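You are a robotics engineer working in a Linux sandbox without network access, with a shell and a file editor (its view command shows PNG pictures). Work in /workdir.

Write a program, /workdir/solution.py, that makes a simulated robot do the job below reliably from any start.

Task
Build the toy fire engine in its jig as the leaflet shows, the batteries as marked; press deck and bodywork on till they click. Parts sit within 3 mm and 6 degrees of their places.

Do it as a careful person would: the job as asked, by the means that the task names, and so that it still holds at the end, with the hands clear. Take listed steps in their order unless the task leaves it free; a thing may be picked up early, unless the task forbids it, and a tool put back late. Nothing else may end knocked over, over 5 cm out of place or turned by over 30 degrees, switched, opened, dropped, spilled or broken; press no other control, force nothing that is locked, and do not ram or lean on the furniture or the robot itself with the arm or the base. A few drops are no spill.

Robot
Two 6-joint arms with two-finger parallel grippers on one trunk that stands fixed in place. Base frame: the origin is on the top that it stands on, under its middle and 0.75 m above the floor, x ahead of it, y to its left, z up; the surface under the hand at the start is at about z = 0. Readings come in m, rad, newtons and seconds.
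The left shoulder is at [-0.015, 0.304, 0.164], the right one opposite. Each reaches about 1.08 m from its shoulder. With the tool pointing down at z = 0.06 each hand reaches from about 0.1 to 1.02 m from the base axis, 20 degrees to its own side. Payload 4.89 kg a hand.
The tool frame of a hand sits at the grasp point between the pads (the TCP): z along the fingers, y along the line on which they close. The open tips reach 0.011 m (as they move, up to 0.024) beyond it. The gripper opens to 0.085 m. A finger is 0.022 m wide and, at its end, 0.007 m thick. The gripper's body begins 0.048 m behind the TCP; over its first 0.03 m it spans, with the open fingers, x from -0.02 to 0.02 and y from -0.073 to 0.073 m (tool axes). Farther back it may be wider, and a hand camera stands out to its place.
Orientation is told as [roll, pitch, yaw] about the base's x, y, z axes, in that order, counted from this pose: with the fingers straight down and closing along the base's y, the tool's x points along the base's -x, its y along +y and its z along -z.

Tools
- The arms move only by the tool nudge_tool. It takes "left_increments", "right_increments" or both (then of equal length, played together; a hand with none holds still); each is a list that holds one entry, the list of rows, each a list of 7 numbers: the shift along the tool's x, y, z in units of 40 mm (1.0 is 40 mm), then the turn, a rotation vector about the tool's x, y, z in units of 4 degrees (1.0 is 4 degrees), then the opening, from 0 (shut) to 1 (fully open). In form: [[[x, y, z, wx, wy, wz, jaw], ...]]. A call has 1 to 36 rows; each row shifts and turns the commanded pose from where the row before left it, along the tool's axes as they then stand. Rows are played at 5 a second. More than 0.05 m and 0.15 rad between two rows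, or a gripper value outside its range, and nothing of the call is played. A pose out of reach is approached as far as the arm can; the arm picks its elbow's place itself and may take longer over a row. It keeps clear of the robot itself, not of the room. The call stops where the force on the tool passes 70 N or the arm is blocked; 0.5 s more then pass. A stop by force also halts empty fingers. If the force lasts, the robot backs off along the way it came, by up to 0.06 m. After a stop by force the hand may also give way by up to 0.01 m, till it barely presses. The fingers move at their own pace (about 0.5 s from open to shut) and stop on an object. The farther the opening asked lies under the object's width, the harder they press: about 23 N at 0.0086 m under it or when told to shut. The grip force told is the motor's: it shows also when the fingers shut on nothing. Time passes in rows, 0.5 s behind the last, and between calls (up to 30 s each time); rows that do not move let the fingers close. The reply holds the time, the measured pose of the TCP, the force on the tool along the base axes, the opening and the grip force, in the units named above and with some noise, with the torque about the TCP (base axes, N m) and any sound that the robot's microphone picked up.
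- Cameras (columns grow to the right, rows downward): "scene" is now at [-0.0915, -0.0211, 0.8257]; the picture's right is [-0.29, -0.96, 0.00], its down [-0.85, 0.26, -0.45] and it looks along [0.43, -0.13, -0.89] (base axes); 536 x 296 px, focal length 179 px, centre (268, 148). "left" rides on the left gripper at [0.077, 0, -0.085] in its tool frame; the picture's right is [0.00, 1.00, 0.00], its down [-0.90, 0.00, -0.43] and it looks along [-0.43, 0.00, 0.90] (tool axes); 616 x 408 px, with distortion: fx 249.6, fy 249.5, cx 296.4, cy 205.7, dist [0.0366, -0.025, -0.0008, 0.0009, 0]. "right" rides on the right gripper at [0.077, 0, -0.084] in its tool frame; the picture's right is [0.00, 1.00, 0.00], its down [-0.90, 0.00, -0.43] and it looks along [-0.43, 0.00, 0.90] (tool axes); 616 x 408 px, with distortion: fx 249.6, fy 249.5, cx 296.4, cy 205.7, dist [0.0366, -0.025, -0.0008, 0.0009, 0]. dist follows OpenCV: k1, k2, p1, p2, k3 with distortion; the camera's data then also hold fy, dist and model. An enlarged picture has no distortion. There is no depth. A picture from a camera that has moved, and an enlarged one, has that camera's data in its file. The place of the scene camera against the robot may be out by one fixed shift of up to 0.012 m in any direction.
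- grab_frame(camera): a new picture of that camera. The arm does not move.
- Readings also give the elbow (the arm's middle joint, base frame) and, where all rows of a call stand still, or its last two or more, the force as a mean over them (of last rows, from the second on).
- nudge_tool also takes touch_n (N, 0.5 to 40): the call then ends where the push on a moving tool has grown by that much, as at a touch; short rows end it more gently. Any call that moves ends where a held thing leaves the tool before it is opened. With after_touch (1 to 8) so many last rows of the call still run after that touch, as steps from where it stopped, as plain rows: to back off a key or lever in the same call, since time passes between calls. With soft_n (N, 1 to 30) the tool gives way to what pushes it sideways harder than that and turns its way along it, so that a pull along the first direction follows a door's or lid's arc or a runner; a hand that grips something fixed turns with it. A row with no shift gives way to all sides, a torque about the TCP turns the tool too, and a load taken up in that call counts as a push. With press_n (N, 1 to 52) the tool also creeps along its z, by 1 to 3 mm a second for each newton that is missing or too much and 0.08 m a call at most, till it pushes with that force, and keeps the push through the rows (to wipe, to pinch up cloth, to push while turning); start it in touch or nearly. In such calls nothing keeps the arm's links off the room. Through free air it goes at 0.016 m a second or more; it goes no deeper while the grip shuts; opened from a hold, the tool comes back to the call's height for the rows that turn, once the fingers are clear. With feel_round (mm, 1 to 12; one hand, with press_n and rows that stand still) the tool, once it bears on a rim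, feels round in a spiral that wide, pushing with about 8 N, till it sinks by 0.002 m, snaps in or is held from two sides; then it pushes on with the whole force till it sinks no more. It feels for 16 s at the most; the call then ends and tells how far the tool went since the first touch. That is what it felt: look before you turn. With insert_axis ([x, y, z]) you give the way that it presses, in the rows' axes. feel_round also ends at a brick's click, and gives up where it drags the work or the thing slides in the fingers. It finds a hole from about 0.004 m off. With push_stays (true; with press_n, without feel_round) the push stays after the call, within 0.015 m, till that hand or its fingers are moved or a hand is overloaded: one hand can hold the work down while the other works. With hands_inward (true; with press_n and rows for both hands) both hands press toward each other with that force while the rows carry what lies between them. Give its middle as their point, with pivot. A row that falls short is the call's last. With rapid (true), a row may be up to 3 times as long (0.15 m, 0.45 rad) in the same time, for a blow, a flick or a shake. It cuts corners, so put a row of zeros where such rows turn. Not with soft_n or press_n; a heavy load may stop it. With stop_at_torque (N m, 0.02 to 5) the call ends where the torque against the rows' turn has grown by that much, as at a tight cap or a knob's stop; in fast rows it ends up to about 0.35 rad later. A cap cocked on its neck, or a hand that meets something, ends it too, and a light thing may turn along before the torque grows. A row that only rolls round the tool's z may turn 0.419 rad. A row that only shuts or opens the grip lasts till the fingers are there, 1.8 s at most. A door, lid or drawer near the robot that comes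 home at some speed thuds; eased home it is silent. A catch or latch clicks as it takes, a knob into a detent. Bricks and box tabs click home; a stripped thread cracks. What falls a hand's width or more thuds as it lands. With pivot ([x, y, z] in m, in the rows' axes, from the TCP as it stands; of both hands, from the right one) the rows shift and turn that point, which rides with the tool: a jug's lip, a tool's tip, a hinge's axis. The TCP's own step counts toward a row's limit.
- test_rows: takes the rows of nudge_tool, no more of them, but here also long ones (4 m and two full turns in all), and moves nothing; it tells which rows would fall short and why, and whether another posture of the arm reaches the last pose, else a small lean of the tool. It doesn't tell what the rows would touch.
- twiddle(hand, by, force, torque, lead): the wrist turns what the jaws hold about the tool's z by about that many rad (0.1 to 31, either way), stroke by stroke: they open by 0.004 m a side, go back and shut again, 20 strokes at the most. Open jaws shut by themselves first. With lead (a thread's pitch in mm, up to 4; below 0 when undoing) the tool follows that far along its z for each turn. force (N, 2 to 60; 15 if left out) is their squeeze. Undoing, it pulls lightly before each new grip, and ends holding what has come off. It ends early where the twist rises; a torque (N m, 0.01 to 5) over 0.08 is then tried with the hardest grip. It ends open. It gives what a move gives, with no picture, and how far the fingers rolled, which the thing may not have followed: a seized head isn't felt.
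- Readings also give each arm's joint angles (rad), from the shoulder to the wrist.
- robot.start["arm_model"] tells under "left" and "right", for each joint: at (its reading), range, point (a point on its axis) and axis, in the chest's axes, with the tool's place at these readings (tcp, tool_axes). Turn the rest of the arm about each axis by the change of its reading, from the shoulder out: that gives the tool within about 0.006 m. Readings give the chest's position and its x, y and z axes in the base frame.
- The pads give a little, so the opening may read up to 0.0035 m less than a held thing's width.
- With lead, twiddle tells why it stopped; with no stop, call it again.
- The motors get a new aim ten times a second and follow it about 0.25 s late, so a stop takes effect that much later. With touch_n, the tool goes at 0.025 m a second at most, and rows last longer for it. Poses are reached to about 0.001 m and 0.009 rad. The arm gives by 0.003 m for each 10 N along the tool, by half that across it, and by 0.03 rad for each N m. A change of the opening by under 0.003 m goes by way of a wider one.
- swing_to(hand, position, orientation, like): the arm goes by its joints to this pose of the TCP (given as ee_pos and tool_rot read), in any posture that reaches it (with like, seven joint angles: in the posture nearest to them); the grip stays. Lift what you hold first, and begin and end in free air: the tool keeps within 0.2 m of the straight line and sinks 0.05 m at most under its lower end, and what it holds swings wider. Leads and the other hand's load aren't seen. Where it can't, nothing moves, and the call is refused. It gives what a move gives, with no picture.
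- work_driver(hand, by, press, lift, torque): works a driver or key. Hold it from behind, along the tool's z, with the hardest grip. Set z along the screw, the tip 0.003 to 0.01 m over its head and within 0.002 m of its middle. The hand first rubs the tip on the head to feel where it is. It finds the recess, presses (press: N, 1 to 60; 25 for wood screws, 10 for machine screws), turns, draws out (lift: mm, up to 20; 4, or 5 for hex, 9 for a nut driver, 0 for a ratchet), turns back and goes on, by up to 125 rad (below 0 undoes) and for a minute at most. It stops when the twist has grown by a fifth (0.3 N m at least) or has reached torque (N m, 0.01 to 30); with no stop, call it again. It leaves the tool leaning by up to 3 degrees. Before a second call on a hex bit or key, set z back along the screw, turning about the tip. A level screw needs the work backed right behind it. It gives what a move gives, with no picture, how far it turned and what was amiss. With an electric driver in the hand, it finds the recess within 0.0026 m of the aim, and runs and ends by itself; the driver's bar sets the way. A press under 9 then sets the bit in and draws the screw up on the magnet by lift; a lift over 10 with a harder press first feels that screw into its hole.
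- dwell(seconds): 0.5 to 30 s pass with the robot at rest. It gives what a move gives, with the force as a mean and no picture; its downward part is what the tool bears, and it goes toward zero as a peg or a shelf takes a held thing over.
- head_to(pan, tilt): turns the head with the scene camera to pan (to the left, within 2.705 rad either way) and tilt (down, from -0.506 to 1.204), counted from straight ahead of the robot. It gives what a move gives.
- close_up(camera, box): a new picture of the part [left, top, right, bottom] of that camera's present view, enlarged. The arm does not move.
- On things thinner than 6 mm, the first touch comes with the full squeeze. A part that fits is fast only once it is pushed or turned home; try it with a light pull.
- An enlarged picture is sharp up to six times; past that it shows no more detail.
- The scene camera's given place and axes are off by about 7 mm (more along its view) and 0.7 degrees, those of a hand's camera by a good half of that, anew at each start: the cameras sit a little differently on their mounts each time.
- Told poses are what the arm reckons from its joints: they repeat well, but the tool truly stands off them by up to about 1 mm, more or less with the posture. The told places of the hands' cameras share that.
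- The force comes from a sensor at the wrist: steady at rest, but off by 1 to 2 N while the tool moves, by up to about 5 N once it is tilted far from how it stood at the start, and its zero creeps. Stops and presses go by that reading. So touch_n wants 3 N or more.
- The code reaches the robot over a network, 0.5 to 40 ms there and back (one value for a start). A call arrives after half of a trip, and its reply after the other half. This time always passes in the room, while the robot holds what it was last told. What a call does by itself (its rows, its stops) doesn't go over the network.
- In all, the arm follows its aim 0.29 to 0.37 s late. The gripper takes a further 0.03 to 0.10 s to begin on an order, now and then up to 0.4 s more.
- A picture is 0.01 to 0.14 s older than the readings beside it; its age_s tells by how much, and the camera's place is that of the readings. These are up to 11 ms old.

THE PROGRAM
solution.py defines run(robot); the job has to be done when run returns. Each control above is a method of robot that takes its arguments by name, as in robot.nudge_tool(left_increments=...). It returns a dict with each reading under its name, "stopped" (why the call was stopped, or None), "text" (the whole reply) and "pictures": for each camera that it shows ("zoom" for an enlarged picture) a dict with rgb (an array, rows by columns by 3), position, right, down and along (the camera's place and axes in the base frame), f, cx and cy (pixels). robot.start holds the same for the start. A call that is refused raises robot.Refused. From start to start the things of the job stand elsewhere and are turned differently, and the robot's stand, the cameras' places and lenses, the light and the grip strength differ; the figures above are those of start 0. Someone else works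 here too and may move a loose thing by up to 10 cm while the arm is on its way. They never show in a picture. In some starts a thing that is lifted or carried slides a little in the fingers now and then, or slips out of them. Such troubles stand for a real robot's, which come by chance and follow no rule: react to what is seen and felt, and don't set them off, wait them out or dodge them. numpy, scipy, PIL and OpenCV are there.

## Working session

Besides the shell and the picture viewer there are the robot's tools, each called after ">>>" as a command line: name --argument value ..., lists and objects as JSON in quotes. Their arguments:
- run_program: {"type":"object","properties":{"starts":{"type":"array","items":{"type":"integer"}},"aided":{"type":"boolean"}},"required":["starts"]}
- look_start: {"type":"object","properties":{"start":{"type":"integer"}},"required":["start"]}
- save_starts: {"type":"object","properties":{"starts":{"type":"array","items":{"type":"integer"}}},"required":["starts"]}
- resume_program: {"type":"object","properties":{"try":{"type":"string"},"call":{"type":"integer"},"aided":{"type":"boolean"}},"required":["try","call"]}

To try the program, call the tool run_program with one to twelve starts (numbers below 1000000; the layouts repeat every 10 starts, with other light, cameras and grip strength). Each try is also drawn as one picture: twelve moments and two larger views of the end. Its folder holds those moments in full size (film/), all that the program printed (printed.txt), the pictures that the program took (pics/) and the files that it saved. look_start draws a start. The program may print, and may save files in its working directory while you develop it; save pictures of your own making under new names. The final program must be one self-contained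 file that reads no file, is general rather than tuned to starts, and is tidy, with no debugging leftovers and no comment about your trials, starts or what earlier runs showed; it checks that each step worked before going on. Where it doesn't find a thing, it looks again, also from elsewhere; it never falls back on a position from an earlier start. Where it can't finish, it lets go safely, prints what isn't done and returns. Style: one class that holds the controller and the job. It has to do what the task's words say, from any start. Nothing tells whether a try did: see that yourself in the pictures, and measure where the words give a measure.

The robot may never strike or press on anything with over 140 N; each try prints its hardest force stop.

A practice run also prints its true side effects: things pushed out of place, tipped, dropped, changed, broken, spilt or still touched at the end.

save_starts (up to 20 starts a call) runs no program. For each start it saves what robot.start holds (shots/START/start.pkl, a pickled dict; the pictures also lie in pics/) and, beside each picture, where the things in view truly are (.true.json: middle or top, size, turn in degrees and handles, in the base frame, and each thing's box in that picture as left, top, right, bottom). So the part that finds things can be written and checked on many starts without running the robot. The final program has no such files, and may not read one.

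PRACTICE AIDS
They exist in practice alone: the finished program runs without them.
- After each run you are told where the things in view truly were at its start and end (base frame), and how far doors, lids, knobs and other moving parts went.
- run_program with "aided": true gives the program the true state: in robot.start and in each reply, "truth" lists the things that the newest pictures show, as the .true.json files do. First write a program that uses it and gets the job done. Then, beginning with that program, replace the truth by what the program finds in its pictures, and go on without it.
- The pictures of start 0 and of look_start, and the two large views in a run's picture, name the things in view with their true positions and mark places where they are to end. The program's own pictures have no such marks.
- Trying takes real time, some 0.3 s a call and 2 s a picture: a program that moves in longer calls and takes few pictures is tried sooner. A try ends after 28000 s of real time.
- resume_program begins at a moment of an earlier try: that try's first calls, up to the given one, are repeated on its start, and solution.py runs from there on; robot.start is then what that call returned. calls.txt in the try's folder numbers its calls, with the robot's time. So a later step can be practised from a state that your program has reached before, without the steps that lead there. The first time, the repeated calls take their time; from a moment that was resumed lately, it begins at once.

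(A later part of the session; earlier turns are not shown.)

```bash
cd /workdir; cat src/f_job.py
```

```text
def loose_part(kind, place, sure=False):
    """A part that is not yet put on. sure: its front is told from its back; barred lists the (hand, tool pose)
    with which it could not be taken."""
    return Record(kind=kind, pose=place, sure=sure, barred=[])


def fallen_over(part):
    return part.pose[2, 2] < .8


def take_of(plan):
    """The tool's pose at which a plan grips its part."""
    return plan.part.pose @ plan.alike @ plan.hold


def sway_of(kind):
    """How far a long part may tip in the fingers (rad)."""
    return .2 * (np.ptp(SHAPES[kind].corners[:, 0]) > .1)


def sags_of(kind):
    """How far a part may come to hang below where it is meant to, by sliding and tipping in the fingers: at the
    worst, and where there is no room to allow for that."""
    tipped = sway_of(kind) * np.ptp(SHAPES[kind].corners[:, 0]) / 2
    return sorted({14 * MM + share * tipped for share in (1.5, .7)}, reverse=True)


def load_of(plan):
    """The outline of a plan's part in the frame of the tool that holds it."""
    return moved(inv(plan.hold), SHAPES[plan.part.kind].outline)


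# ---------------------------------------------------------------- the controller and the job

class FireEngineBuilder:
    """Finds the jig and the parts with the hand cameras and puts the parts on in the leaflet's order."""

    def __init__(self, robot):
        self.robot, self.now = robot, robot.start
        self.lens = robot.start.get('pictures')
        self.aim = {hand: self.tool(hand) for hand in SIDE}     # the pose asked for
        self.jaw = {hand: JAW for hand in SIDE}                 # the opening asked for (mm)
        self.snaps = self.pops = 0                              # joints heard to click home, and to come apart
        self.clicked = set()                                    # the parts that have clicked under a push
        self.mount = {}                                         # each calibrated camera's error on its mount
        self.active = None                                      # the hand that is not parked
        self.jig = None
        self.built = {'jig': Record(kind='jig', pose=flat())}   # poses in the jig's frame
        self.loose = []                                         # parts on the bench, poses in the base frame
        self.fixed = shape((GREY, [block(530, 800, -1500, 1500, 0, 270)]))      # all else on the bench
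        self.vacant = np.zeros(BENCH_CELLS, bool)               # the cells seen to be free of that
        self.bumps = []                                         # what the fingers met on their way to this part
        self.plus_forward = {}                                  # how the battery bays are marked
        self.step = STEPS[0]

    # ------------------------------------------------------------ moving

    def call(self, name, **arguments):
        reply = getattr(self.robot, name)(**arguments)
        if 'left_ee_pos' in reply:
            self.now = reply
        heard = ' '.join(told for told in reply['text'].splitlines() if told.startswith('heard'))
        self.snaps += heard.count('snap')
        self.pops += heard.count('pop')
        return reply

    def tool(self, hand):
        roll, pitch, yaw = self.now[hand + '_tool_rot']
        return flat(*self.now[hand + '_ee_pos'], yaw) @ pose(turn=(0, pitch, 0)) @ pose(turn=(roll, 0, 0)) @ DOWN

    def width(self, hand):
        return self.now[hand + '_grip_width'] / MM

    def rows(self, hand, path):
        steps = [inv(a) @ b for a, b in zip([self.aim[hand], *path], path)]
        return [[*map(float, (*s[:3, 3] / .04, *turn_of(s) / np.radians(4))), self.jaw[hand] / JAW] for s in steps]

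    def play(self, hand, path, still=0, **options):
        """Runs a path and then rests for so many rows; tells why it stopped short, or None."""
        rows, stopped = self.rows(hand, path + path[-1:] * still), None
        for first in range(0, len(rows), 36):
            stopped = stopped or self.call('nudge_tool', **{hand + '_increments': [rows[first:first + 36]]},
                                           **options)['stopped']
        astray = norm((self.tool(hand) - path[-1])[:3, 3]) > (2 if still else 8) * MM
        self.aim[hand] = between(path[-1], self.tool(hand), 1 if stopped or astray else .35 * bool(still))
        return stopped

    def move(self, hand, goal, step=.03, **options):
        return self.play(hand, line(self.aim[hand], goal, step), **options)

    def set_jaw(self, hand, width):
        self.jaw[hand] = float(np.clip(width, 0, JAW))
        self.play(hand, [self.aim[hand]])

    def reaches(self, hand, path):
        """Asks the robot whether the arm can follow the path."""
        every = len(path) // 34 + 1
        try:
            reply = self.call('test_rows', **{hand + '_increments': [self.rows(hand, path[::-every][::-1])]})
        except self.robot.Refused:
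            return True
        return not any('fall short' in key for key in reply)

    def travel(self, hand, goal, opening=JAW, still=2):
        """Takes the empty hand to a pose in free air, the other one parked; tells whether it got there. Where it
        meets something, it returns the way it came."""
        self.take_turn(hand)
        start = self.aim[hand]
        path = route(hand, start, goal, self.room(hand), max(opening, self.width(hand)))
        if path is None or not self.reaches(hand, path):
            return False
        self.jaw[hand] = min(opening, JAW)
        stopped = self.play(hand, path, still)
        if stopped:
            back = [start, *path][np.argmin([norm(tool - self.aim[hand]) for tool in path])::-1]
            self.play(hand, line(self.aim[hand], back[0]) + back)
        return not stopped

    def take_turn(self, hand):
        """Gets the other hand out of the way."""
        idle = other(hand)
        start, goal = self.aim[idle], self.parking(idle)
        if norm(start[:3, 3] - goal[:3, 3]) > .02:
            room = self.bench() + arm_scene(hand, self.tool(hand), JAW)
            high = raised(start, max(goal[2, 3] - start[2, 3], 0))
            self.play(idle, route(idle, start, goal, room, JAW) or line(start, high) + swing(idle, high, goal, .33))
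        self.active = hand

    def parking(self, hand):
        """Behind the bench, unless this step leaves the engine in the way of the shoulder as it turns."""
        if self.jig is None:
            return aside(hand, 1.2)
        engine = self.assembly() + [(SHAPES[self.step.kind], self.seat_of(self.step))]
        free = limbs_clear(hand, [aside(hand, bearing) for bearing in np.arange(.3, 2.4, .1)], engine)
        return aside(hand, 2.4 if free else .35)

    def hands_for(self, point):
        """The hands, the one that suits this spot first."""
        return sorted(SIDE, key=lambda hand: abs(base_of(hand)[1] - point[1]) - .5 * (hand == self.active))

    # ------------------------------------------------------------ what stands where

    def assembly(self, jig=None):
        jig = self.jig if jig is None else jig
        return [] if jig is None else [(SHAPES[part.kind], jig @ part.pose) for part in self.built.values()]

    def things(self, without=None):
        return self.assembly() + [(SHAPES[part.kind], part.pose) for part in self.loose if part is not without]

    def bench(self, without=None):
        return [*self.things(without), *self.bumps, *[(body, flat()) for body in (self.fixed, WALL, MAST)],
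                *[(FOOT, pose(base_of(hand))) for hand in SIDE]]

    def room(self, hand, without=None):
        """All that this hand has to keep clear of."""
        return self.bench(without) + arm_scene(other(hand), self.parking(other(hand)), JAW)

    def zone(self):
        """The cells of the bench that belong to this job."""
        near = True if self.jig is None else np.abs(BENCH[..., 1] - self.jig[1, 3]) < .62
        return (BENCH[..., 0] < .64) & near

    def lying(self, kind):
        return [part for part in self.loose if part.kind == kind]

    def missing(self, kind):
        """How many parts of a kind are neither put on nor known to lie somewhere."""
        return sum(step.kind == kind and step.name not in self.built for step in STEPS) - len(self.lying(kind))

    def forget(self, part):
        self.loose = [rest for rest in self.loose if rest is not part]

    def seat_of(self, step, jig=None):
        turn = PI * (step.kind == 'battery' and not self.plus_forward.get(step.name))
        return (self.jig if jig is None else jig) @ self.built[step.on].pose @ step.seat @ flat(yaw=turn)

    def at_turn(self, step):
        """A copy of the builder that sees the bench as it will be when this step comes."""
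        later, index = copy(self), STEPS.index(step)
        later.built, later.step = dict(self.built), step
        for earlier in STEPS[:index]:
            later.built.setdefault(earlier.name, Record(kind=earlier.kind, pose=later.seat_of(earlier, flat())))
        later.loose = [part for part in self.loose if any(part.kind == rest.kind for rest in STEPS[index:])]
        return later

    # ------------------------------------------------------------ looking

    def frame(self, hand):
        """A whole picture of the hand's camera, sorted by hues."""
        picture = self.call('grab_frame', camera=hand)['pictures'][hand]
        robot = [link for arm in SIDE for link in arm_scene(arm, self.tool(arm), self.width(arm))] + [(MAST, flat())]
        return sorted_by_hues(as_view(picture, self.mount.get(hand, flat()), robot))

    def close_up(self, hand, points, border=25 * MM):
        """An enlarged picture of these points and what is round them."""
        whole = self.lens[hand]
        size, mount = np.array(whole['rgb'].shape[1::-1]), self.mount.get(hand, flat())
        lens = Record(camera=self.tool(hand) @ CAMERA @ mount, f=whole['f'], centre=(whole['cx'], whole['cy']))
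        pixels = np.clip(project(lens, points), 0, size)
        margin = border * lens.f / norm(points.mean(0) - lens.camera[:3, 3])
        half = size / 2 * np.clip(((np.ptp(pixels, axis=0) + 2 * margin) / size).max(), 1 / 6, .98)
        middle = np.clip((pixels.min(0) + pixels.max(0)) / 2, half, size - half)
        picture = self.call('close_up', camera=hand, box=[*map(float, (*middle - half, *middle + half))])
        return as_view(picture['pictures']['zoom'], mount, [(gripper(round(self.width(hand))), self.tool(hand))])

    def take_stand(self, hand, goal):
        """Takes the open hand to a viewpoint if it has room there; tells whether it got there."""
        return (arm_allows(hand, [goal], JAW + 20)
                and gap(moved(goal, gripper(JAW).outline), self.room(hand), WELL_CLEAR) >= WELL_CLEAR
                and (self.jig is None or self.calibrate(hand)) and self.travel(hand, goal))

    def overlook(self, x, y, height=.47):
        """A picture from above a spot, by the hand at work if it can get there; [] if neither can."""
        for hand, slant in itertools.product(self.hands_for((x, y)), (0, .3, -.3, -.6)):
            toward = np.arctan2(y - base_of(hand)[1], x - base_of(hand)[0])
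            if self.take_stand(hand, viewpoint((x, y, 0), height, 0, slant, toward)):
                return [self.frame(hand)]
        return []

    def look_round(self, points, count):
        """Enlarged pictures of these points from up to so many sides."""
        middle, views, sides = (points.min(0) + points.max(0)) / 2, [], []
        distance = max(.2, .9 * np.ptp(points, axis=0).max())
        for hand in self.hands_for(middle):
            goals = [(toward, far, viewpoint(middle, distance + far, yaw_of(self.aim[hand]) + turn, .4, toward))
                     for far in (0, .08, .2) for turn in (0, 1.5, -1.5, PI) for toward in np.arange(8) * PI / 4]
            while goals and len(views) < count:
                goals.sort(key=lambda entry: -norm(entry[2] - self.aim[hand]) - 20 * entry[1])
                toward, _, goal = goals.pop()
                if all(abs(wrap(toward - side)) > 1.5 for side in sides) and self.take_stand(hand, goal):
                    views.append(self.close_up(hand, points))
                    sides.append(toward)
            if len(views) > 1:
                break
        return views

    def identify(self, views, kind, count):
        """The poses of up to count things of a kind that lie as they were laid out, besides the known ones."""
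        body, known, zone = SHAPES[kind], self.things(), self.zone()
        hints = [(score * share_in_sight(view, body, place), place, view) for view in views
                 for score, place in candidates(view, kind, known, zone)]
        tried, found, chosen = [], [], []
        for score, place, view in sorted(hints, key=lambda hint: -hint[0]):
            if len(tried) < 2 + 3 * count and sum(norm(place[:2, 3] - xy) < .025 for xy in tried) < 2:
                tried.append(place[:2, 3])
                place, quality = recognise(view, kind, place, known)
                found.append((score + 2 * quality, quality, place))
        for _, quality, place in sorted(found, key=lambda entry: -entry[0]):
            if quality > .3 and all(norm(place[:2, 3] - taken[:2, 3]) > .022 for taken in chosen):
                chosen.append(place)
        return chosen[:count]

    def search_for(self, kind, views, hints=()):
        """Finds one more part of a kind, however it lies, or near one of these poses; tells whether it did."""
        body, known = SHAPES[kind], self.things()
        tall = [(Record(solids=[solid for solid in self.fixed.solids if solid.corners[:, 2].max() > .1]), flat())]
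        views = [masked(view, tall) for view in views]
        zone = self.zone() & (mat_in(views) | footprint(known)) & ~footprint(tall)
        guesses = [*locate(views, kind, known, zone), *hints]
        guesses = [settle(views, kind, place, known, (3, 2, 1)) for place in guesses]
        guesses += [(place, 1.) for place in self.identify(views, kind, 1)]
        guesses = [place for place, _ in sorted(guesses, key=lambda guess: -guess[1])]
        for _ in range(2):
            if not guesses:
                break
            spot = middle_of(body, guesses[0])
            here = [norm(middle_of(body, place) - spot) < .04 for place in guesses]
            self.loose.append(loose_part(kind, guesses[0]))
            close = self.look_round(moved(guesses[0], body.corners), 3)
            self.loose.pop()
            closer = locate([sorted_by_hues(view) for view in close], kind, known, norm(BENCH - spot[:2], axis=2) < .04)
            place, quality = best_fit(close, kind, [*itertools.compress(guesses, here), *closer], known)
            if quality > .3:
                self.loose.append(loose_part(kind, tidied(kind, place), sure=True))
                return True
            guesses = [place for place, tried in zip(guesses, here) if not tried]
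        return False

    def find_jig(self):
        for y in (-.3, .2, -.7, -.05, .5, -.5):
            for place in self.identify(self.overlook(.33, y), 'jig', 2):
                self.jig = place
                if self.calibrate(min(SIDE, key=lambda hand: norm(base_of(hand) - place[:3, 3]))):
                    return True
                self.jig = None
        return False

    def calibrate(self, hand):
        """Finds the camera's error on its mount from the jig, seen from several sides; the first hand also fixes
        the jig's place and tells its front from its back."""
        if hand in self.mount:
            return True
        body, middle, first = joined(self.assembly(flat())), self.jig[:3, 3], not self.mount
        toward, seen, lead = np.arctan2(*(middle - base_of(hand))[1::-1]), [], 0
        for shift, yaw, lean in ((.1, 0, 0), (-.1, 0, 0), (0, 0, .45), (0, 1.45, 0), (0, -1.45, 0)):
            goals = [viewpoint(middle + (0, shift, 0), distance, yaw, slant + lean, toward)
                     for distance, slant in ((.28, 0), (.3, -.25), (.3, .3), (.36, .55), (.45, .75), (.55, .85))]
            if not any(arm_allows(hand, [goal], JAW) and self.travel(hand, goal, still=3) for goal in goals):
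                continue
            view = self.close_up(hand, moved(self.jig, body.corners))
            fits = [fit([view], body, search(view, body, self.jig @ flat(yaw=turn), (.018, .018, 0, 0, 0, .04)),
                        (.01, .01, .01, .02, .02, .03), pixels=(2, 1, .5)) for turn in (0, PI)[:1 + first]]
            place, quality = fits[0]
            if quality > (.42 if first else .33) and abs(place[2, 3]) < 25 * MM:
                seen.append((view.told, inv(view.told) @ place))
                lead += quality - fits[-1][1]
                self.jig = flat(*place[:2, 3], 0, yaw_of(place)) if first else self.jig
            elif first and not seen and lean:
                return False
        if len(seen) < 2:
            return False
        self.mount[hand], jig = solve_mount(seen, self.jig, .1 if first else .001)
        self.jig = jig @ flat(yaw=PI * (lead < 0)) if first else self.jig
        return True

    def sweep(self, x, shift):
        """Pictures of the whole bench from above."""
        ys = self.jig[1, 3] + shift + np.linspace(-.48, .48, 5)
        return [view for y in (ys if self.active == 'right' else ys[::-1]) for view in self.overlook(x, y)]

    def survey(self):
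        """Finds all parts that are still to be put on, and what else stands on the bench."""
        self.loose, self.bumps, views = [], [], []
        for x, shift in ((.38, 0), (.25, .08)):
            views += self.sweep(x, shift)
            for kind in filter(self.missing, list(LOOKS)[1:]):
                self.loose += [loose_part(kind, place) for place in self.identify(views, kind, self.missing(kind))]
            self.fixed, self.vacant = fixtures(views, self.things(), self.zone())
            if not any(map(self.missing, LOOKS)):
                return
        for kind in LOOKS:
            all(self.search_for(kind, views) for _ in range(self.missing(kind)))
        self.fixed, self.vacant = fixtures(views, self.things(), self.zone())

    def find_again(self, part):
        """Looks for a part round where it was last, and then all over the bench."""
        self.forget(part)
        x, y, _ = middle_of(SHAPES[part.kind], part.pose)
        views = [view for dx, dy in ((0, -.1), (-.09, 0), (0, .1)) for view in self.overlook(x + dx, y + dy, .38)]
        if (views and self.search_for(part.kind, views, [part.pose])
                or self.search_for(part.kind, views + self.sweep(.33, 0))):
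            if norm((self.loose[-1].pose - part.pose)[:3, 3]) < 3 * MM:
                self.loose[-1].barred = part.barred
            else:
                self.bumps = []

    # ------------------------------------------------------------ planning

    def takes(self, part, choice):
        """Those of these grips with which an arm reaches the part as it lies."""
        top, found = moved(part.pose, SHAPES[part.kind].corners)[:, 2].max(), []
        for hand, (alike, cost), grip in itertools.product(SIDE, ALIKE.get(part.kind, [(flat(), 0)]), choice):
            take = part.pose @ alike @ grip.hold
            if (take[2, 2] > -.32 or abs(take[2, 1]) > .75 or not above_mat(take, grip.width)
                    or any(hand == used and norm(take - tool) < .1 for used, tool in part.barred)):
                continue
            rise = max(.07, top + .025) - moved(take, gripper(round(grip.width)).corners)[:, 2].min()
            if arm_allows(hand, [take, backed(take, rise)]):
                cost += (grip.cost + 1.5 * (hand != self.active) + 1.5 * (hand not in self.mount)
                         + 2 * (1 + take[2, 2]) + 8 * take[2, 1] ** 2)
                found += [Record(part=part, hand=hand, alike=alike, hold=grip.hold, width=grip.width, rise=rise,
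                                 opening=grip.width + spare, cost=cost + extra, room=None, lie=flat())
                          for spare, extra in ((16, 0), (7, .6))]
        return found

    def plan(self, takes, goal, entry):
        """The best of these grips for taking the part to the goal, or None."""
        choice, best, dead_ends = [], None, []
        for plan in takes:
            put = goal @ plan.lie @ plan.hold
            tools = np.array([take_of(plan), put, raised(put, entry + .03)])
            if plan.room != 0 and arm_allows(plan.hand, tools):
                arm = posture(plan.hand, tools)
                choice.append((plan.cost + .15 * abs(arm.roll[0] - arm.roll[1]) + .1 * np.abs(arm.roll[:2]).sum()
                               + 10 * max(arm.span.max() - .72, 0) + 20 * max(.19 - arm.span.min(), 0)
                               + 4 * (1 + put[2, 2]) ** 2, plan))
        for cost, plan in sorted(choice, key=lambda entry: entry[0]):
            if best and cost >= best.cost:
                break
            if (plan.hand, id(plan.hold), id(plan.alike)) in dead_ends:
                continue
            plan.room = self.pick_room(plan) if plan.room is None else plan.room
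            cost += (6 * MM - plan.room) / (3 * MM)
            if plan.room and not (best and cost >= best.cost):
                whole = Record(**dict(vars(plan), cost=cost, goal=goal @ plan.lie, entry=entry))
                if self.fits_goal(whole) and self.carry_path(whole, take_of(plan)):
                    best = whole
                else:
                    dead_ends.append((plan.hand, id(plan.hold), id(plan.alike)))
        return best

    def pick_room(self, plan):
        """The least room that the hand has while it comes down on the part and shuts; 0 where it is too little."""
        take, room = take_of(plan), self.room(plan.hand, plan.part)
        tools = [take, backed(take, plan.rise)]
        if (not all(arm_allows(plan.hand, tools, width) for width in (plan.opening, plan.width))
                or not limbs_clear(plan.hand, tools, room)
                or shaft_gap(take, plan.opening, .03, [(SHAPES[plan.part.kind], plan.part.pose)]) < 2 * MM):
            return 0
        least = min(shaft_gap(take, plan.opening, plan.rise, room), shaft_gap(take, plan.width, .03, room))
        return least if least > 1.2 * MM else 0

    def fits_goal(self, plan):
        """Whether the hand has room to bring the part down to its goal and to let go."""
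        put, room, opening = plan.goal @ plan.hold, self.room(plan.hand, plan.part), plan.width + RELEASE
        return (arm_allows(plan.hand, [put], opening, load_of(plan)) and limbs_clear(plan.hand, [put], room)
                and shaft_gap(raised(put, SHORT), opening, plan.entry + .03, room) > .4 * MM)

    def carry_path(self, plan, start):
        """The way of the held part from this pose of the tool to above its goal, or None."""
        paths = (route(plan.hand, start, raised(plan.goal @ plan.hold, plan.entry + sag),
                       self.room(plan.hand, plan.part), plan.width, load_of(plan), sag)
                 for sag in sags_of(plan.part.kind))
        return next(filter(None, paths), None)

    def direct_plan(self, part):
        """The best way of the part to its place in the present step, or None."""
        choice = [grip for grip in GRIPS[part.kind] if grip.lean <= 30 and not fallen_over(part)]
        return self.plan(self.takes(part, choice), self.seat_of(self.step), self.step.entry)

    def free_spots(self, part):
        """Poses on bare mat with room all round for the part, those that suit the arm nearest to the jig first."""
        free = self.vacant & self.zone() & (np.abs(BENCH[..., 0] - .28) < .22) & ~footprint(self.bench(part))
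        room = cv2.distanceTransform(free.astype(np.uint8), cv2.DIST_L2, 3) * CELL
        base, grid = min(map(base_of, SIDE), key=lambda base: norm(base - self.jig[:3, 3])), BENCH[::8, ::8]
        grid, spots = grid[free[::8, ::8]], []
        for yaw in np.arange(12) * PI / 6:
            outline = moved(flat(yaw=yaw), SHAPES[part.kind].outline[::3])[:, :2]
            least = at_cells(room, grid[:, None] + outline).min(1)
            spots += [(4 * max(abs(norm(xy - base[:2]) - .38) - .07, 0) + norm(xy - part.pose[:2, 3])
                       + .05 * abs(wrap(yaw - yaw_of(part.pose))) + 20 * max(.03 - margin, 0), flat(*xy, 0, yaw))
                      for xy, margin in zip(grid, least) if margin > .012]
        return [spot for _, spot in sorted(spots, key=lambda entry: entry[0])]

    def relay_plan(self, part, step):
        """A way to set the part down on a spot from which it can go straight to its place in that step, or None.
        One that has fallen over is set down upright, or else so that it tips back toward that."""
        kind, later, tried = part.kind, self.at_turn(step), []
        takes = self.takes(part, PINCHES[kind] + ([] if fallen_over(part) else GRIPS[kind] + SPARE_GRIPS[kind]))
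        for plan in takes:
            plan.lie = least_tilt(SHAPES[kind], plan.hold, plan.width)
            plan.cost += np.inf if plan.lie is None else 12 * norm(turn_of(plan.lie))
        takes = sorted((plan for plan in takes if plan.lie is not None), key=lambda plan: plan.cost)
        takes = list(itertools.islice(filter(self.pick_room, takes), 80))
        later.forget(part)
        for spot in self.free_spots(part) if takes else ():
            if len(tried) < 40 and all(norm((spot - old)[:2, 3]) > .07 or norm(spot - old) > 1.2 for old in tried):
                tried.append(spot)
                plan = later.direct_plan(loose_part(kind, spot)) and self.plan(takes, spot, 0)
                if plan:
                    return plan
        return None
```

```bash
cd /workdir; cat src/g_do.py
```

```text
    # ------------------------------------------------------------ handling

    def look_at(self, hand, part):
        """Measures a loose part and its near neighbours closely; tells whether it is where it was thought to be."""
        view = self.close_up(hand, moved(part.pose, SHAPES[part.kind].corners))
        place, quality = recognise(view, part.kind, part.pose, self.things(part), all_ways=not part.sure)
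        if quality < .3:
            return False
        part.pose, part.sure = place, True
        for near in self.loose:
            if near is not part and share_in_sight(view, SHAPES[near.kind], near.pose) > .6:
                place, quality = recognise(view, near.kind, near.pose, self.things(near), 4 * MM, False)
                near.pose = place if quality > .45 else near.pose
        return True

    def holds(self, plan):
        return abs(self.width(plan.hand) - plan.width) < 4.5 and self.now[plan.hand + '_grasp_force'] > 5

    def let_go(self, plan, height):
        self.set_jaw(plan.hand, plan.width + RELEASE)
        self.move(plan.hand, backed(self.aim[plan.hand], height), still=1)

    def grasp(self, plan):
        """Comes down on the part from above it and shuts the fingers; tells whether they hold it."""
        hand, take = plan.hand, take_of(plan)
        top = moved(plan.part.pose, SHAPES[plan.part.kind].corners)[:, 2].max()
        tips = moved(take, gripper(round(plan.opening)).corners)[:, 2].min()
        near = backed(take, plan.rise - .01)
        above = line(self.aim[hand], near) + line(near, backed(take, top + .01 - tips))
        if not self.reaches(hand, above + [take]):
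            return False
        if self.play(hand, above) or self.move(hand, take, touch_n=4, still=1):
            self.bumps.append((under_tips(plan.opening), self.tool(hand)))
        else:
            self.set_jaw(hand, plan.width + 3)
            self.set_jaw(hand, plan.width - 10)
            if self.holds(plan):
                off = inv(take) @ self.tool(hand)
                plan.hold, self.bumps = plan.hold @ pose(off[:3, 3] * (1, 0, 1), turn_of(off) * (0, 1, 0)), []
                return True
            self.set_jaw(hand, plan.opening)
        self.move(hand, near)
        return False

    def pick(self, plan):
        """Takes hold of the plan's part; False where that failed or has to be planned anew."""
        hand, part, expected = plan.hand, plan.part, take_of(plan)
        if not (self.calibrate(hand) and self.travel(hand, backed(expected, plan.rise), plan.opening)):
            part.barred.append((hand, expected))
            return False
        seen = self.look_at(hand, part)
        as_planned = seen and norm(turn_of(inv(expected) @ take_of(plan))) < .3 and self.pick_room(plan)
        if as_planned and self.grasp(plan):
            return True
        part.barred.append((hand, take_of(plan) if as_planned else expected))
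        if not seen or len(part.barred) % 3 == 0:
            self.find_again(part)
        return False

    def lost(self, plan):
        """Tells whether the part has left the fingers, and then finds it again."""
        if self.holds(plan):
            return False
        plan.part.pose = self.tool(plan.hand) @ inv(plan.hold)
        self.move(plan.hand, raised(self.aim[plan.hand], .04))
        self.find_again(plan.part)
        return True

    def carry(self, plan):
        """Takes the held part to above its goal; tells whether it is still in the hand there."""
        path = self.carry_path(plan, self.aim[plan.hand])
        if not (path and self.reaches(plan.hand, path + [plan.goal @ plan.hold])):
            plan.part.barred.append((plan.hand, take_of(plan)))
            self.let_go(plan, plan.rise)
            return False
        stopped = self.play(plan.hand, path, still=2)
        if self.lost(plan):
            return False
        if stopped:
            self.put_back(plan)
        return not stopped

    def set_down(self, plan, place):
        """Lowers the held part, which is above this pose, till it stands, and lets it go; False if it fell first."""
        self.move(plan.hand, raised(place @ plan.hold, -6 * MM), touch_n=4, step=.002)
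        if self.lost(plan):
            return False
        self.let_go(plan, plan.rise)
        plan.part.pose = place
        return True

    def put_back(self, plan):
        """Returns the held part to where it was taken, to be gripped otherwise."""
        hand, place = plan.hand, plan.part.pose @ plan.alike
        plan.part.barred.append((hand, take_of(plan)))
        start, goal = self.aim[hand], raised(place @ plan.hold, sags_of(plan.part.kind)[0])
        a, b = raised(start, .04), raised(goal, .1)
        self.play(hand, self.carry_path(Record(**dict(vars(plan), goal=place, entry=0)), start)
                  or line(start, a) + swing(hand, a, b, .3) + line(b, goal))
        if not self.lost(plan):
            self.set_down(plan, place)

    def engine_in(self, view, others):
        """The jig's pose as this view shows it."""
        jig, quality = fit([view], joined(self.assembly(flat())), self.jig, (1.5 * MM, 1.5 * MM, .3 * MM, 0, 0, .005),
                           others)
        return jig if quality > .25 else self.jig

    def line_up(self, plan):
        """Measures the held part and the engine in one picture, and allows for it where the part has shifted or
        slid in the fingers; gives the tool's pose at which the part sits, or None where the picture is unclear."""
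        body, tool, others = SHAPES[plan.part.kind], self.tool(plan.hand), self.assembly()
        held, sway, roll = tool @ inv(plan.hold), sway_of(plan.part.kind), .35 * (plan.part.kind == 'turntable')
        pads = inv(held) @ flat(*moved(tool, (0, 0, (fingertip(plan.width) - PAD) * MM)), yaw_of(tool))
        view = self.close_up(plan.hand, np.concatenate([moved(place, body.corners) for place in (held, plan.goal)]))
        level, quality = fit([view], body, held, (1.5 * MM, .3 * MM, 0, 0, .01, 0), others, pads)
        starts = [search(view, body, held @ pads @ pose(turn=(0, pitch, 0)) @ inv(pads),
                         (0, 0, 12 * MM, 0, sway / 3, roll), others, pads) for pitch in {-.7 * sway, 0, .7 * sway}]
        spread = (.3 * MM, .3 * MM, 4 * MM, .005, sway / 8, .005 + roll / 8)
        slid, better = ranked([fit([view], body, start, spread, others, pads) for start in starts], [view], body,
                              others)[0]
        sunk = (middle_of(body, held) - middle_of(body, slid))[2]
        if better > max(quality + .06, .3) and misplaced(body, held, slid) > 2 * MM and sunk > -MM:
            held = slid
        elif quality > .25:
            held = between(held, level, np.clip(norm((level - held)[:3, 3]) / MM - .8, 0, 1))
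        else:
            return None
        plan.hold = inv(held) @ tool
        return self.seat_of(self.step, self.engine_in(view, [(body, held)])) @ plan.hold

    def push(self, hand, step, aim):
        """Pushes the step's part down to this pose of the tool, harder each time, till it clicks or, where it has
        no catch, is there; gives how far above that pose the tool ends. A part with a catch is crept up on, and
        spared hard pushes once it has clicked, since those undo the joint beneath it."""
        before = self.snaps
        self.move(hand, raised(aim, 6 * MM), touch_n=5, step=.002)
        for force in (3, 5, 7, 11, 17, 26) if step.click else (5, 10):
            self.move(hand, raised(aim, -(2 + force / 2) * MM), touch_n=force, step=.0005 if step.click else .002)
            proud = self.tool(hand)[2, 3] - aim[2, 3]
            if self.snaps > before:
                self.clicked.add(step.name)
                break
            if (force >= 7 and (step.name in self.clicked or abs(proud) > 3 * MM)) if step.click else proud < 2 * MM:
                break
        return proud

    def ease_on(self, hand, step, aim):
        """Like push, but ends short of the click: clicking in the grip, the ladder would tug the turntable off."""
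        for force in (3, 6):
            self.move(hand, raised(aim, 2 * MM), touch_n=force, step=.001, still=1)
        return self.tool(hand)[2, 3] - aim[2, 3] - MM

    def set_in(self, plan, put):
        """Lowers the held part into its place, with this pose of the tool; tells whether it went all the way."""
        hand, step, before = plan.hand, self.step, self.snaps
        lower = self.ease_on if step.kind == 'ladder' else self.push
        for shift in ((0, 0), (1.3, 0), (-1.3, 0), (0, 1.3), (0, -1.3)):
            aim = shifted(put, self.jig[:3, :2] @ shift * MM)
            self.move(hand, raised(aim, step.entry + 3 * MM), still=1, touch_n=6)
            if lower(hand, step, aim) < 2.5 * MM or self.snaps > before or not self.holds(plan):
                return True
            self.move(hand, raised(aim, step.entry + 5 * MM), touch_n=12)
        return False

    def not_fast(self):
        """How many of the joints that should have clicked by now have not, or have come apart again."""
        return sum(step.click for step in STEPS[:STEPS.index(self.step) + 1]) - self.snaps + self.pops

    def press(self, step, seat, top):
        """Presses with the fingertips on one top of a part; tells whether that is down at its full depth."""
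        x, y, z, opening = top
        spots = [(grip.cost + .3 * norm(seat @ grip.hold - self.aim[hand]) + 2 * (hand != self.active), hand,
                  seat @ grip.hold) for grip in grips(opening, z, (x,), (y,), (0, 90), 30) for hand in SIDE]
        for _, hand, spot in sorted(spots, key=lambda entry: entry[0]):
            if (arm_allows(hand, [spot], opening) and limbs_clear(hand, [spot], self.room(hand))
                    and shaft_gap(raised(spot, 3 * MM), opening, .04, self.room(hand)) > MM
                    and self.travel(hand, backed(spot, .05), opening)):
                self.move(hand, backed(spot, 15 * MM), touch_n=5)
                proud = self.push(hand, step, spot)
                self.move(hand, backed(spot, .05), still=1)
                return -3 * MM < proud < 1.5 * MM
        return False

    def check(self, part):
        """Measures from two sides how the step's part sits; gives its pose in the jig, or None where it seems amiss."""
        body, seat = SHAPES[part.kind], part.pose
        views = self.look_round(moved(seat, body.corners), 2)
        for view in views:
            view.camera = self.jig @ inv(self.engine_in(view, [(body, seat)])) @ view.camera
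        spin = 0 if part.kind == 'axle' else .05
        found = [fit(views, body, start, (3 * MM, 3 * MM, 3 * MM, .05, spin, .05), self.assembly(),
                     pose(middle_of(body, flat()))) for start in (seat, *rungs_off(part.kind, seat))]
        place, quality = ranked(found, views, body, self.assembly())[0]
        if quality < .27 or misplaced(body, seat, place) > 3.5 * MM:
            return None
        error = inv(seat) @ place
        return inv(self.jig) @ seat @ flat(*.7 * error[:2, 3], 0, .7 * yaw_of(error))

    def read_marks(self):
        """Reads which end of each battery bay bears the plus; tells whether that was clear."""
        chassis = self.jig @ self.built['chassis'].pose
        bays = moved(chassis, block(BAY_X - 28, BAY_X + 28, -26, 26, 0, 16) * MM)
        for hand, slant, turn in itertools.product(self.hands_for(bays[0]), (0, .25, -.25, .5), (0, 1.5, -1.5)):
            toward = np.arctan2(*(bays.mean(0) - base_of(hand))[1::-1])
            if not self.take_stand(hand, viewpoint(bays.mean(0), .2, yaw_of(self.aim[hand]) + turn, slant, toward)):
                continue
            view = self.close_up(hand, bays, 15 * MM)
            place, _ = fit([view], SHAPES['chassis'], chassis, (2 * MM, 2 * MM, MM, 0, 0, .01), self.assembly()[:1])

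            def upright_bar(x, y):
                """How bright it is where a plus has its second bar."""
                pixels = project(view, moved(place, np.array([[(x, y - 3, FLOOR), (x, y + 3, FLOOR)]]) * MM))
                return sampled(view.tone, pixels)[..., 0].mean()

            lead = {name: upright_bar(BAY_X + MARK_X, y) - upright_bar(BAY_X - MARK_X, y)
                    for name, y in (('left battery', BAY_Y), ('right battery', -BAY_Y))}
            if min(map(abs, lead.values())) > .2:
                self.plus_forward = {name: value > 0 for name, value in lead.items()}
                return True
        return False

    # ------------------------------------------------------------ the job

    def relay(self, part):
        """Moves a part to a spot from which it can be put on; tells whether there was a way to try."""
        step = next(step for step in STEPS if step.kind == part.kind and step.name not in self.built)
        plan = self.relay_plan(part, step)
        if plan and self.pick(plan) and self.carry(plan):
            part.barred = []
            if self.set_down(plan, plan.goal) and plan.lie[2, 2] < .999:
                self.find_again(part)
        return plan is not None

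    def make_room(self, part):
        """Moves away a loose part that hems this one in; tells whether there was one to try."""
        outline = moved(part.pose, SHAPES[part.kind].outline)
        near = [(gap(outline, [(SHAPES[rest.kind], rest.pose)], .04), rest) for rest in self.loose if rest is not part]
        return any(self.relay(rest) for apart, rest in sorted(near, key=lambda entry: entry[0]) if apart < .02)

    def prepare(self):
        """Lays out anew, while the jig is empty, the parts that could not go straight to their places."""
        for step in {step.kind: step for step in STEPS[::-1]}.values():
            for _ in range(4):
                later = self.at_turn(step)
                if not any(self.relay(part) for part in self.lying(step.kind) if not later.direct_plan(part)):
                    break

    def fit_in(self, plan):
        """Takes a part to its place and leaves it there; tells whether it got so far."""
        if not (self.pick(plan) and self.carry(plan)):
            return False
        put = self.line_up(plan)
        if self.lost(plan):
            return False
        if put is None or not self.set_in(plan, put):
            self.put_back(plan)
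            return False
        self.let_go(plan, plan.entry + .035)
        return True

    def finish(self, part):
        """Makes sure that a part left at its place sits there and, where it should, has clicked home."""
        step = self.step
        part.pose = self.seat_of(step)
        place = self.check(part)
        seen = place is not None and (step.name in self.clicked or not step.click)
        heard = step.click and self.not_fast() <= 0
        if not (seen or heard or all(self.press(step, part.pose, top) for top in TOPS[step.kind])):
            self.find_again(part)
            return False
        self.forget(part)
        self.built[step.name] = Record(kind=step.kind, pose=self.seat_of(step, flat()) if place is None else place)
        self.secure()
        return True

    def put_on(self, step):
        """Does one step of the leaflet; tells whether it worked."""
        self.step, surveys = step, 0
        if step.kind == 'battery' and not self.plus_forward and not self.read_marks():
            return False
        for _ in range(14):
            fallen_in = [part for part in self.lying(step.kind) for alike, _ in ALIKE.get(step.kind, [(flat(), 0)])
                         if misplaced(SHAPES[step.kind], part.pose @ alike, self.seat_of(step)) < 4 * MM]
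            if fallen_in and self.finish(fallen_in[0]):
                return True
            parts = self.lying(step.kind)
            plan = min(filter(None, map(self.direct_plan, parts)), key=lambda plan: plan.cost, default=None)
            if plan:
                if self.fit_in(plan) and self.finish(plan.part):
                    return True
            elif not (any(map(self.relay, parts)) or any(map(self.make_room, parts))):
                surveys += 1
                if surveys > 2:
                    break
                self.survey()
        return False

    def secure(self):
        """While a joint is not fast, presses on each part with a catch in turn: only a push on the part itself
        clicks it home."""
        for step in [step for step in STEPS[::-1] if step.click and step.name in self.built] * 2:
            for top in TOPS[step.kind]:
                if self.not_fast() > 0:
                    self.press(step, self.jig @ self.built[step.name].pose, top)

    def withdraw(self):
        """Sets down what the hand at work may still hold, and takes it up and away from the engine."""
        hand = self.active
        if hand and self.width(hand) > 3 and self.now[hand + '_grasp_force'] > 5:
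            self.move(hand, raised(self.aim[hand], -self.aim[hand][2, 3]), step=.005, touch_n=4)
            self.set_jaw(hand, self.width(hand) + RELEASE)
            self.move(hand, backed(self.aim[hand], .08))
        if hand and not self.travel(hand, aside(hand, .35)):
            self.move(hand, raised(self.aim[hand], .1), touch_n=10)

    def build(self):
        try:
            if self.find_jig():
                self.survey()
                self.prepare()
                all(map(self.put_on, STEPS))
        except self.robot.Refused as refusal:
            print('The robot refused:', refusal)
        self.withdraw()
        left = [step.name for step in STEPS if step.name not in self.built]
        if left:
            print('Not put on:', ', '.join(left))
        else:
            print('Not all parts have clicked home.' if self.not_fast() > 0 else 'The fire engine is built.')


def run(robot):
    FireEngineBuilder(robot).build()
```

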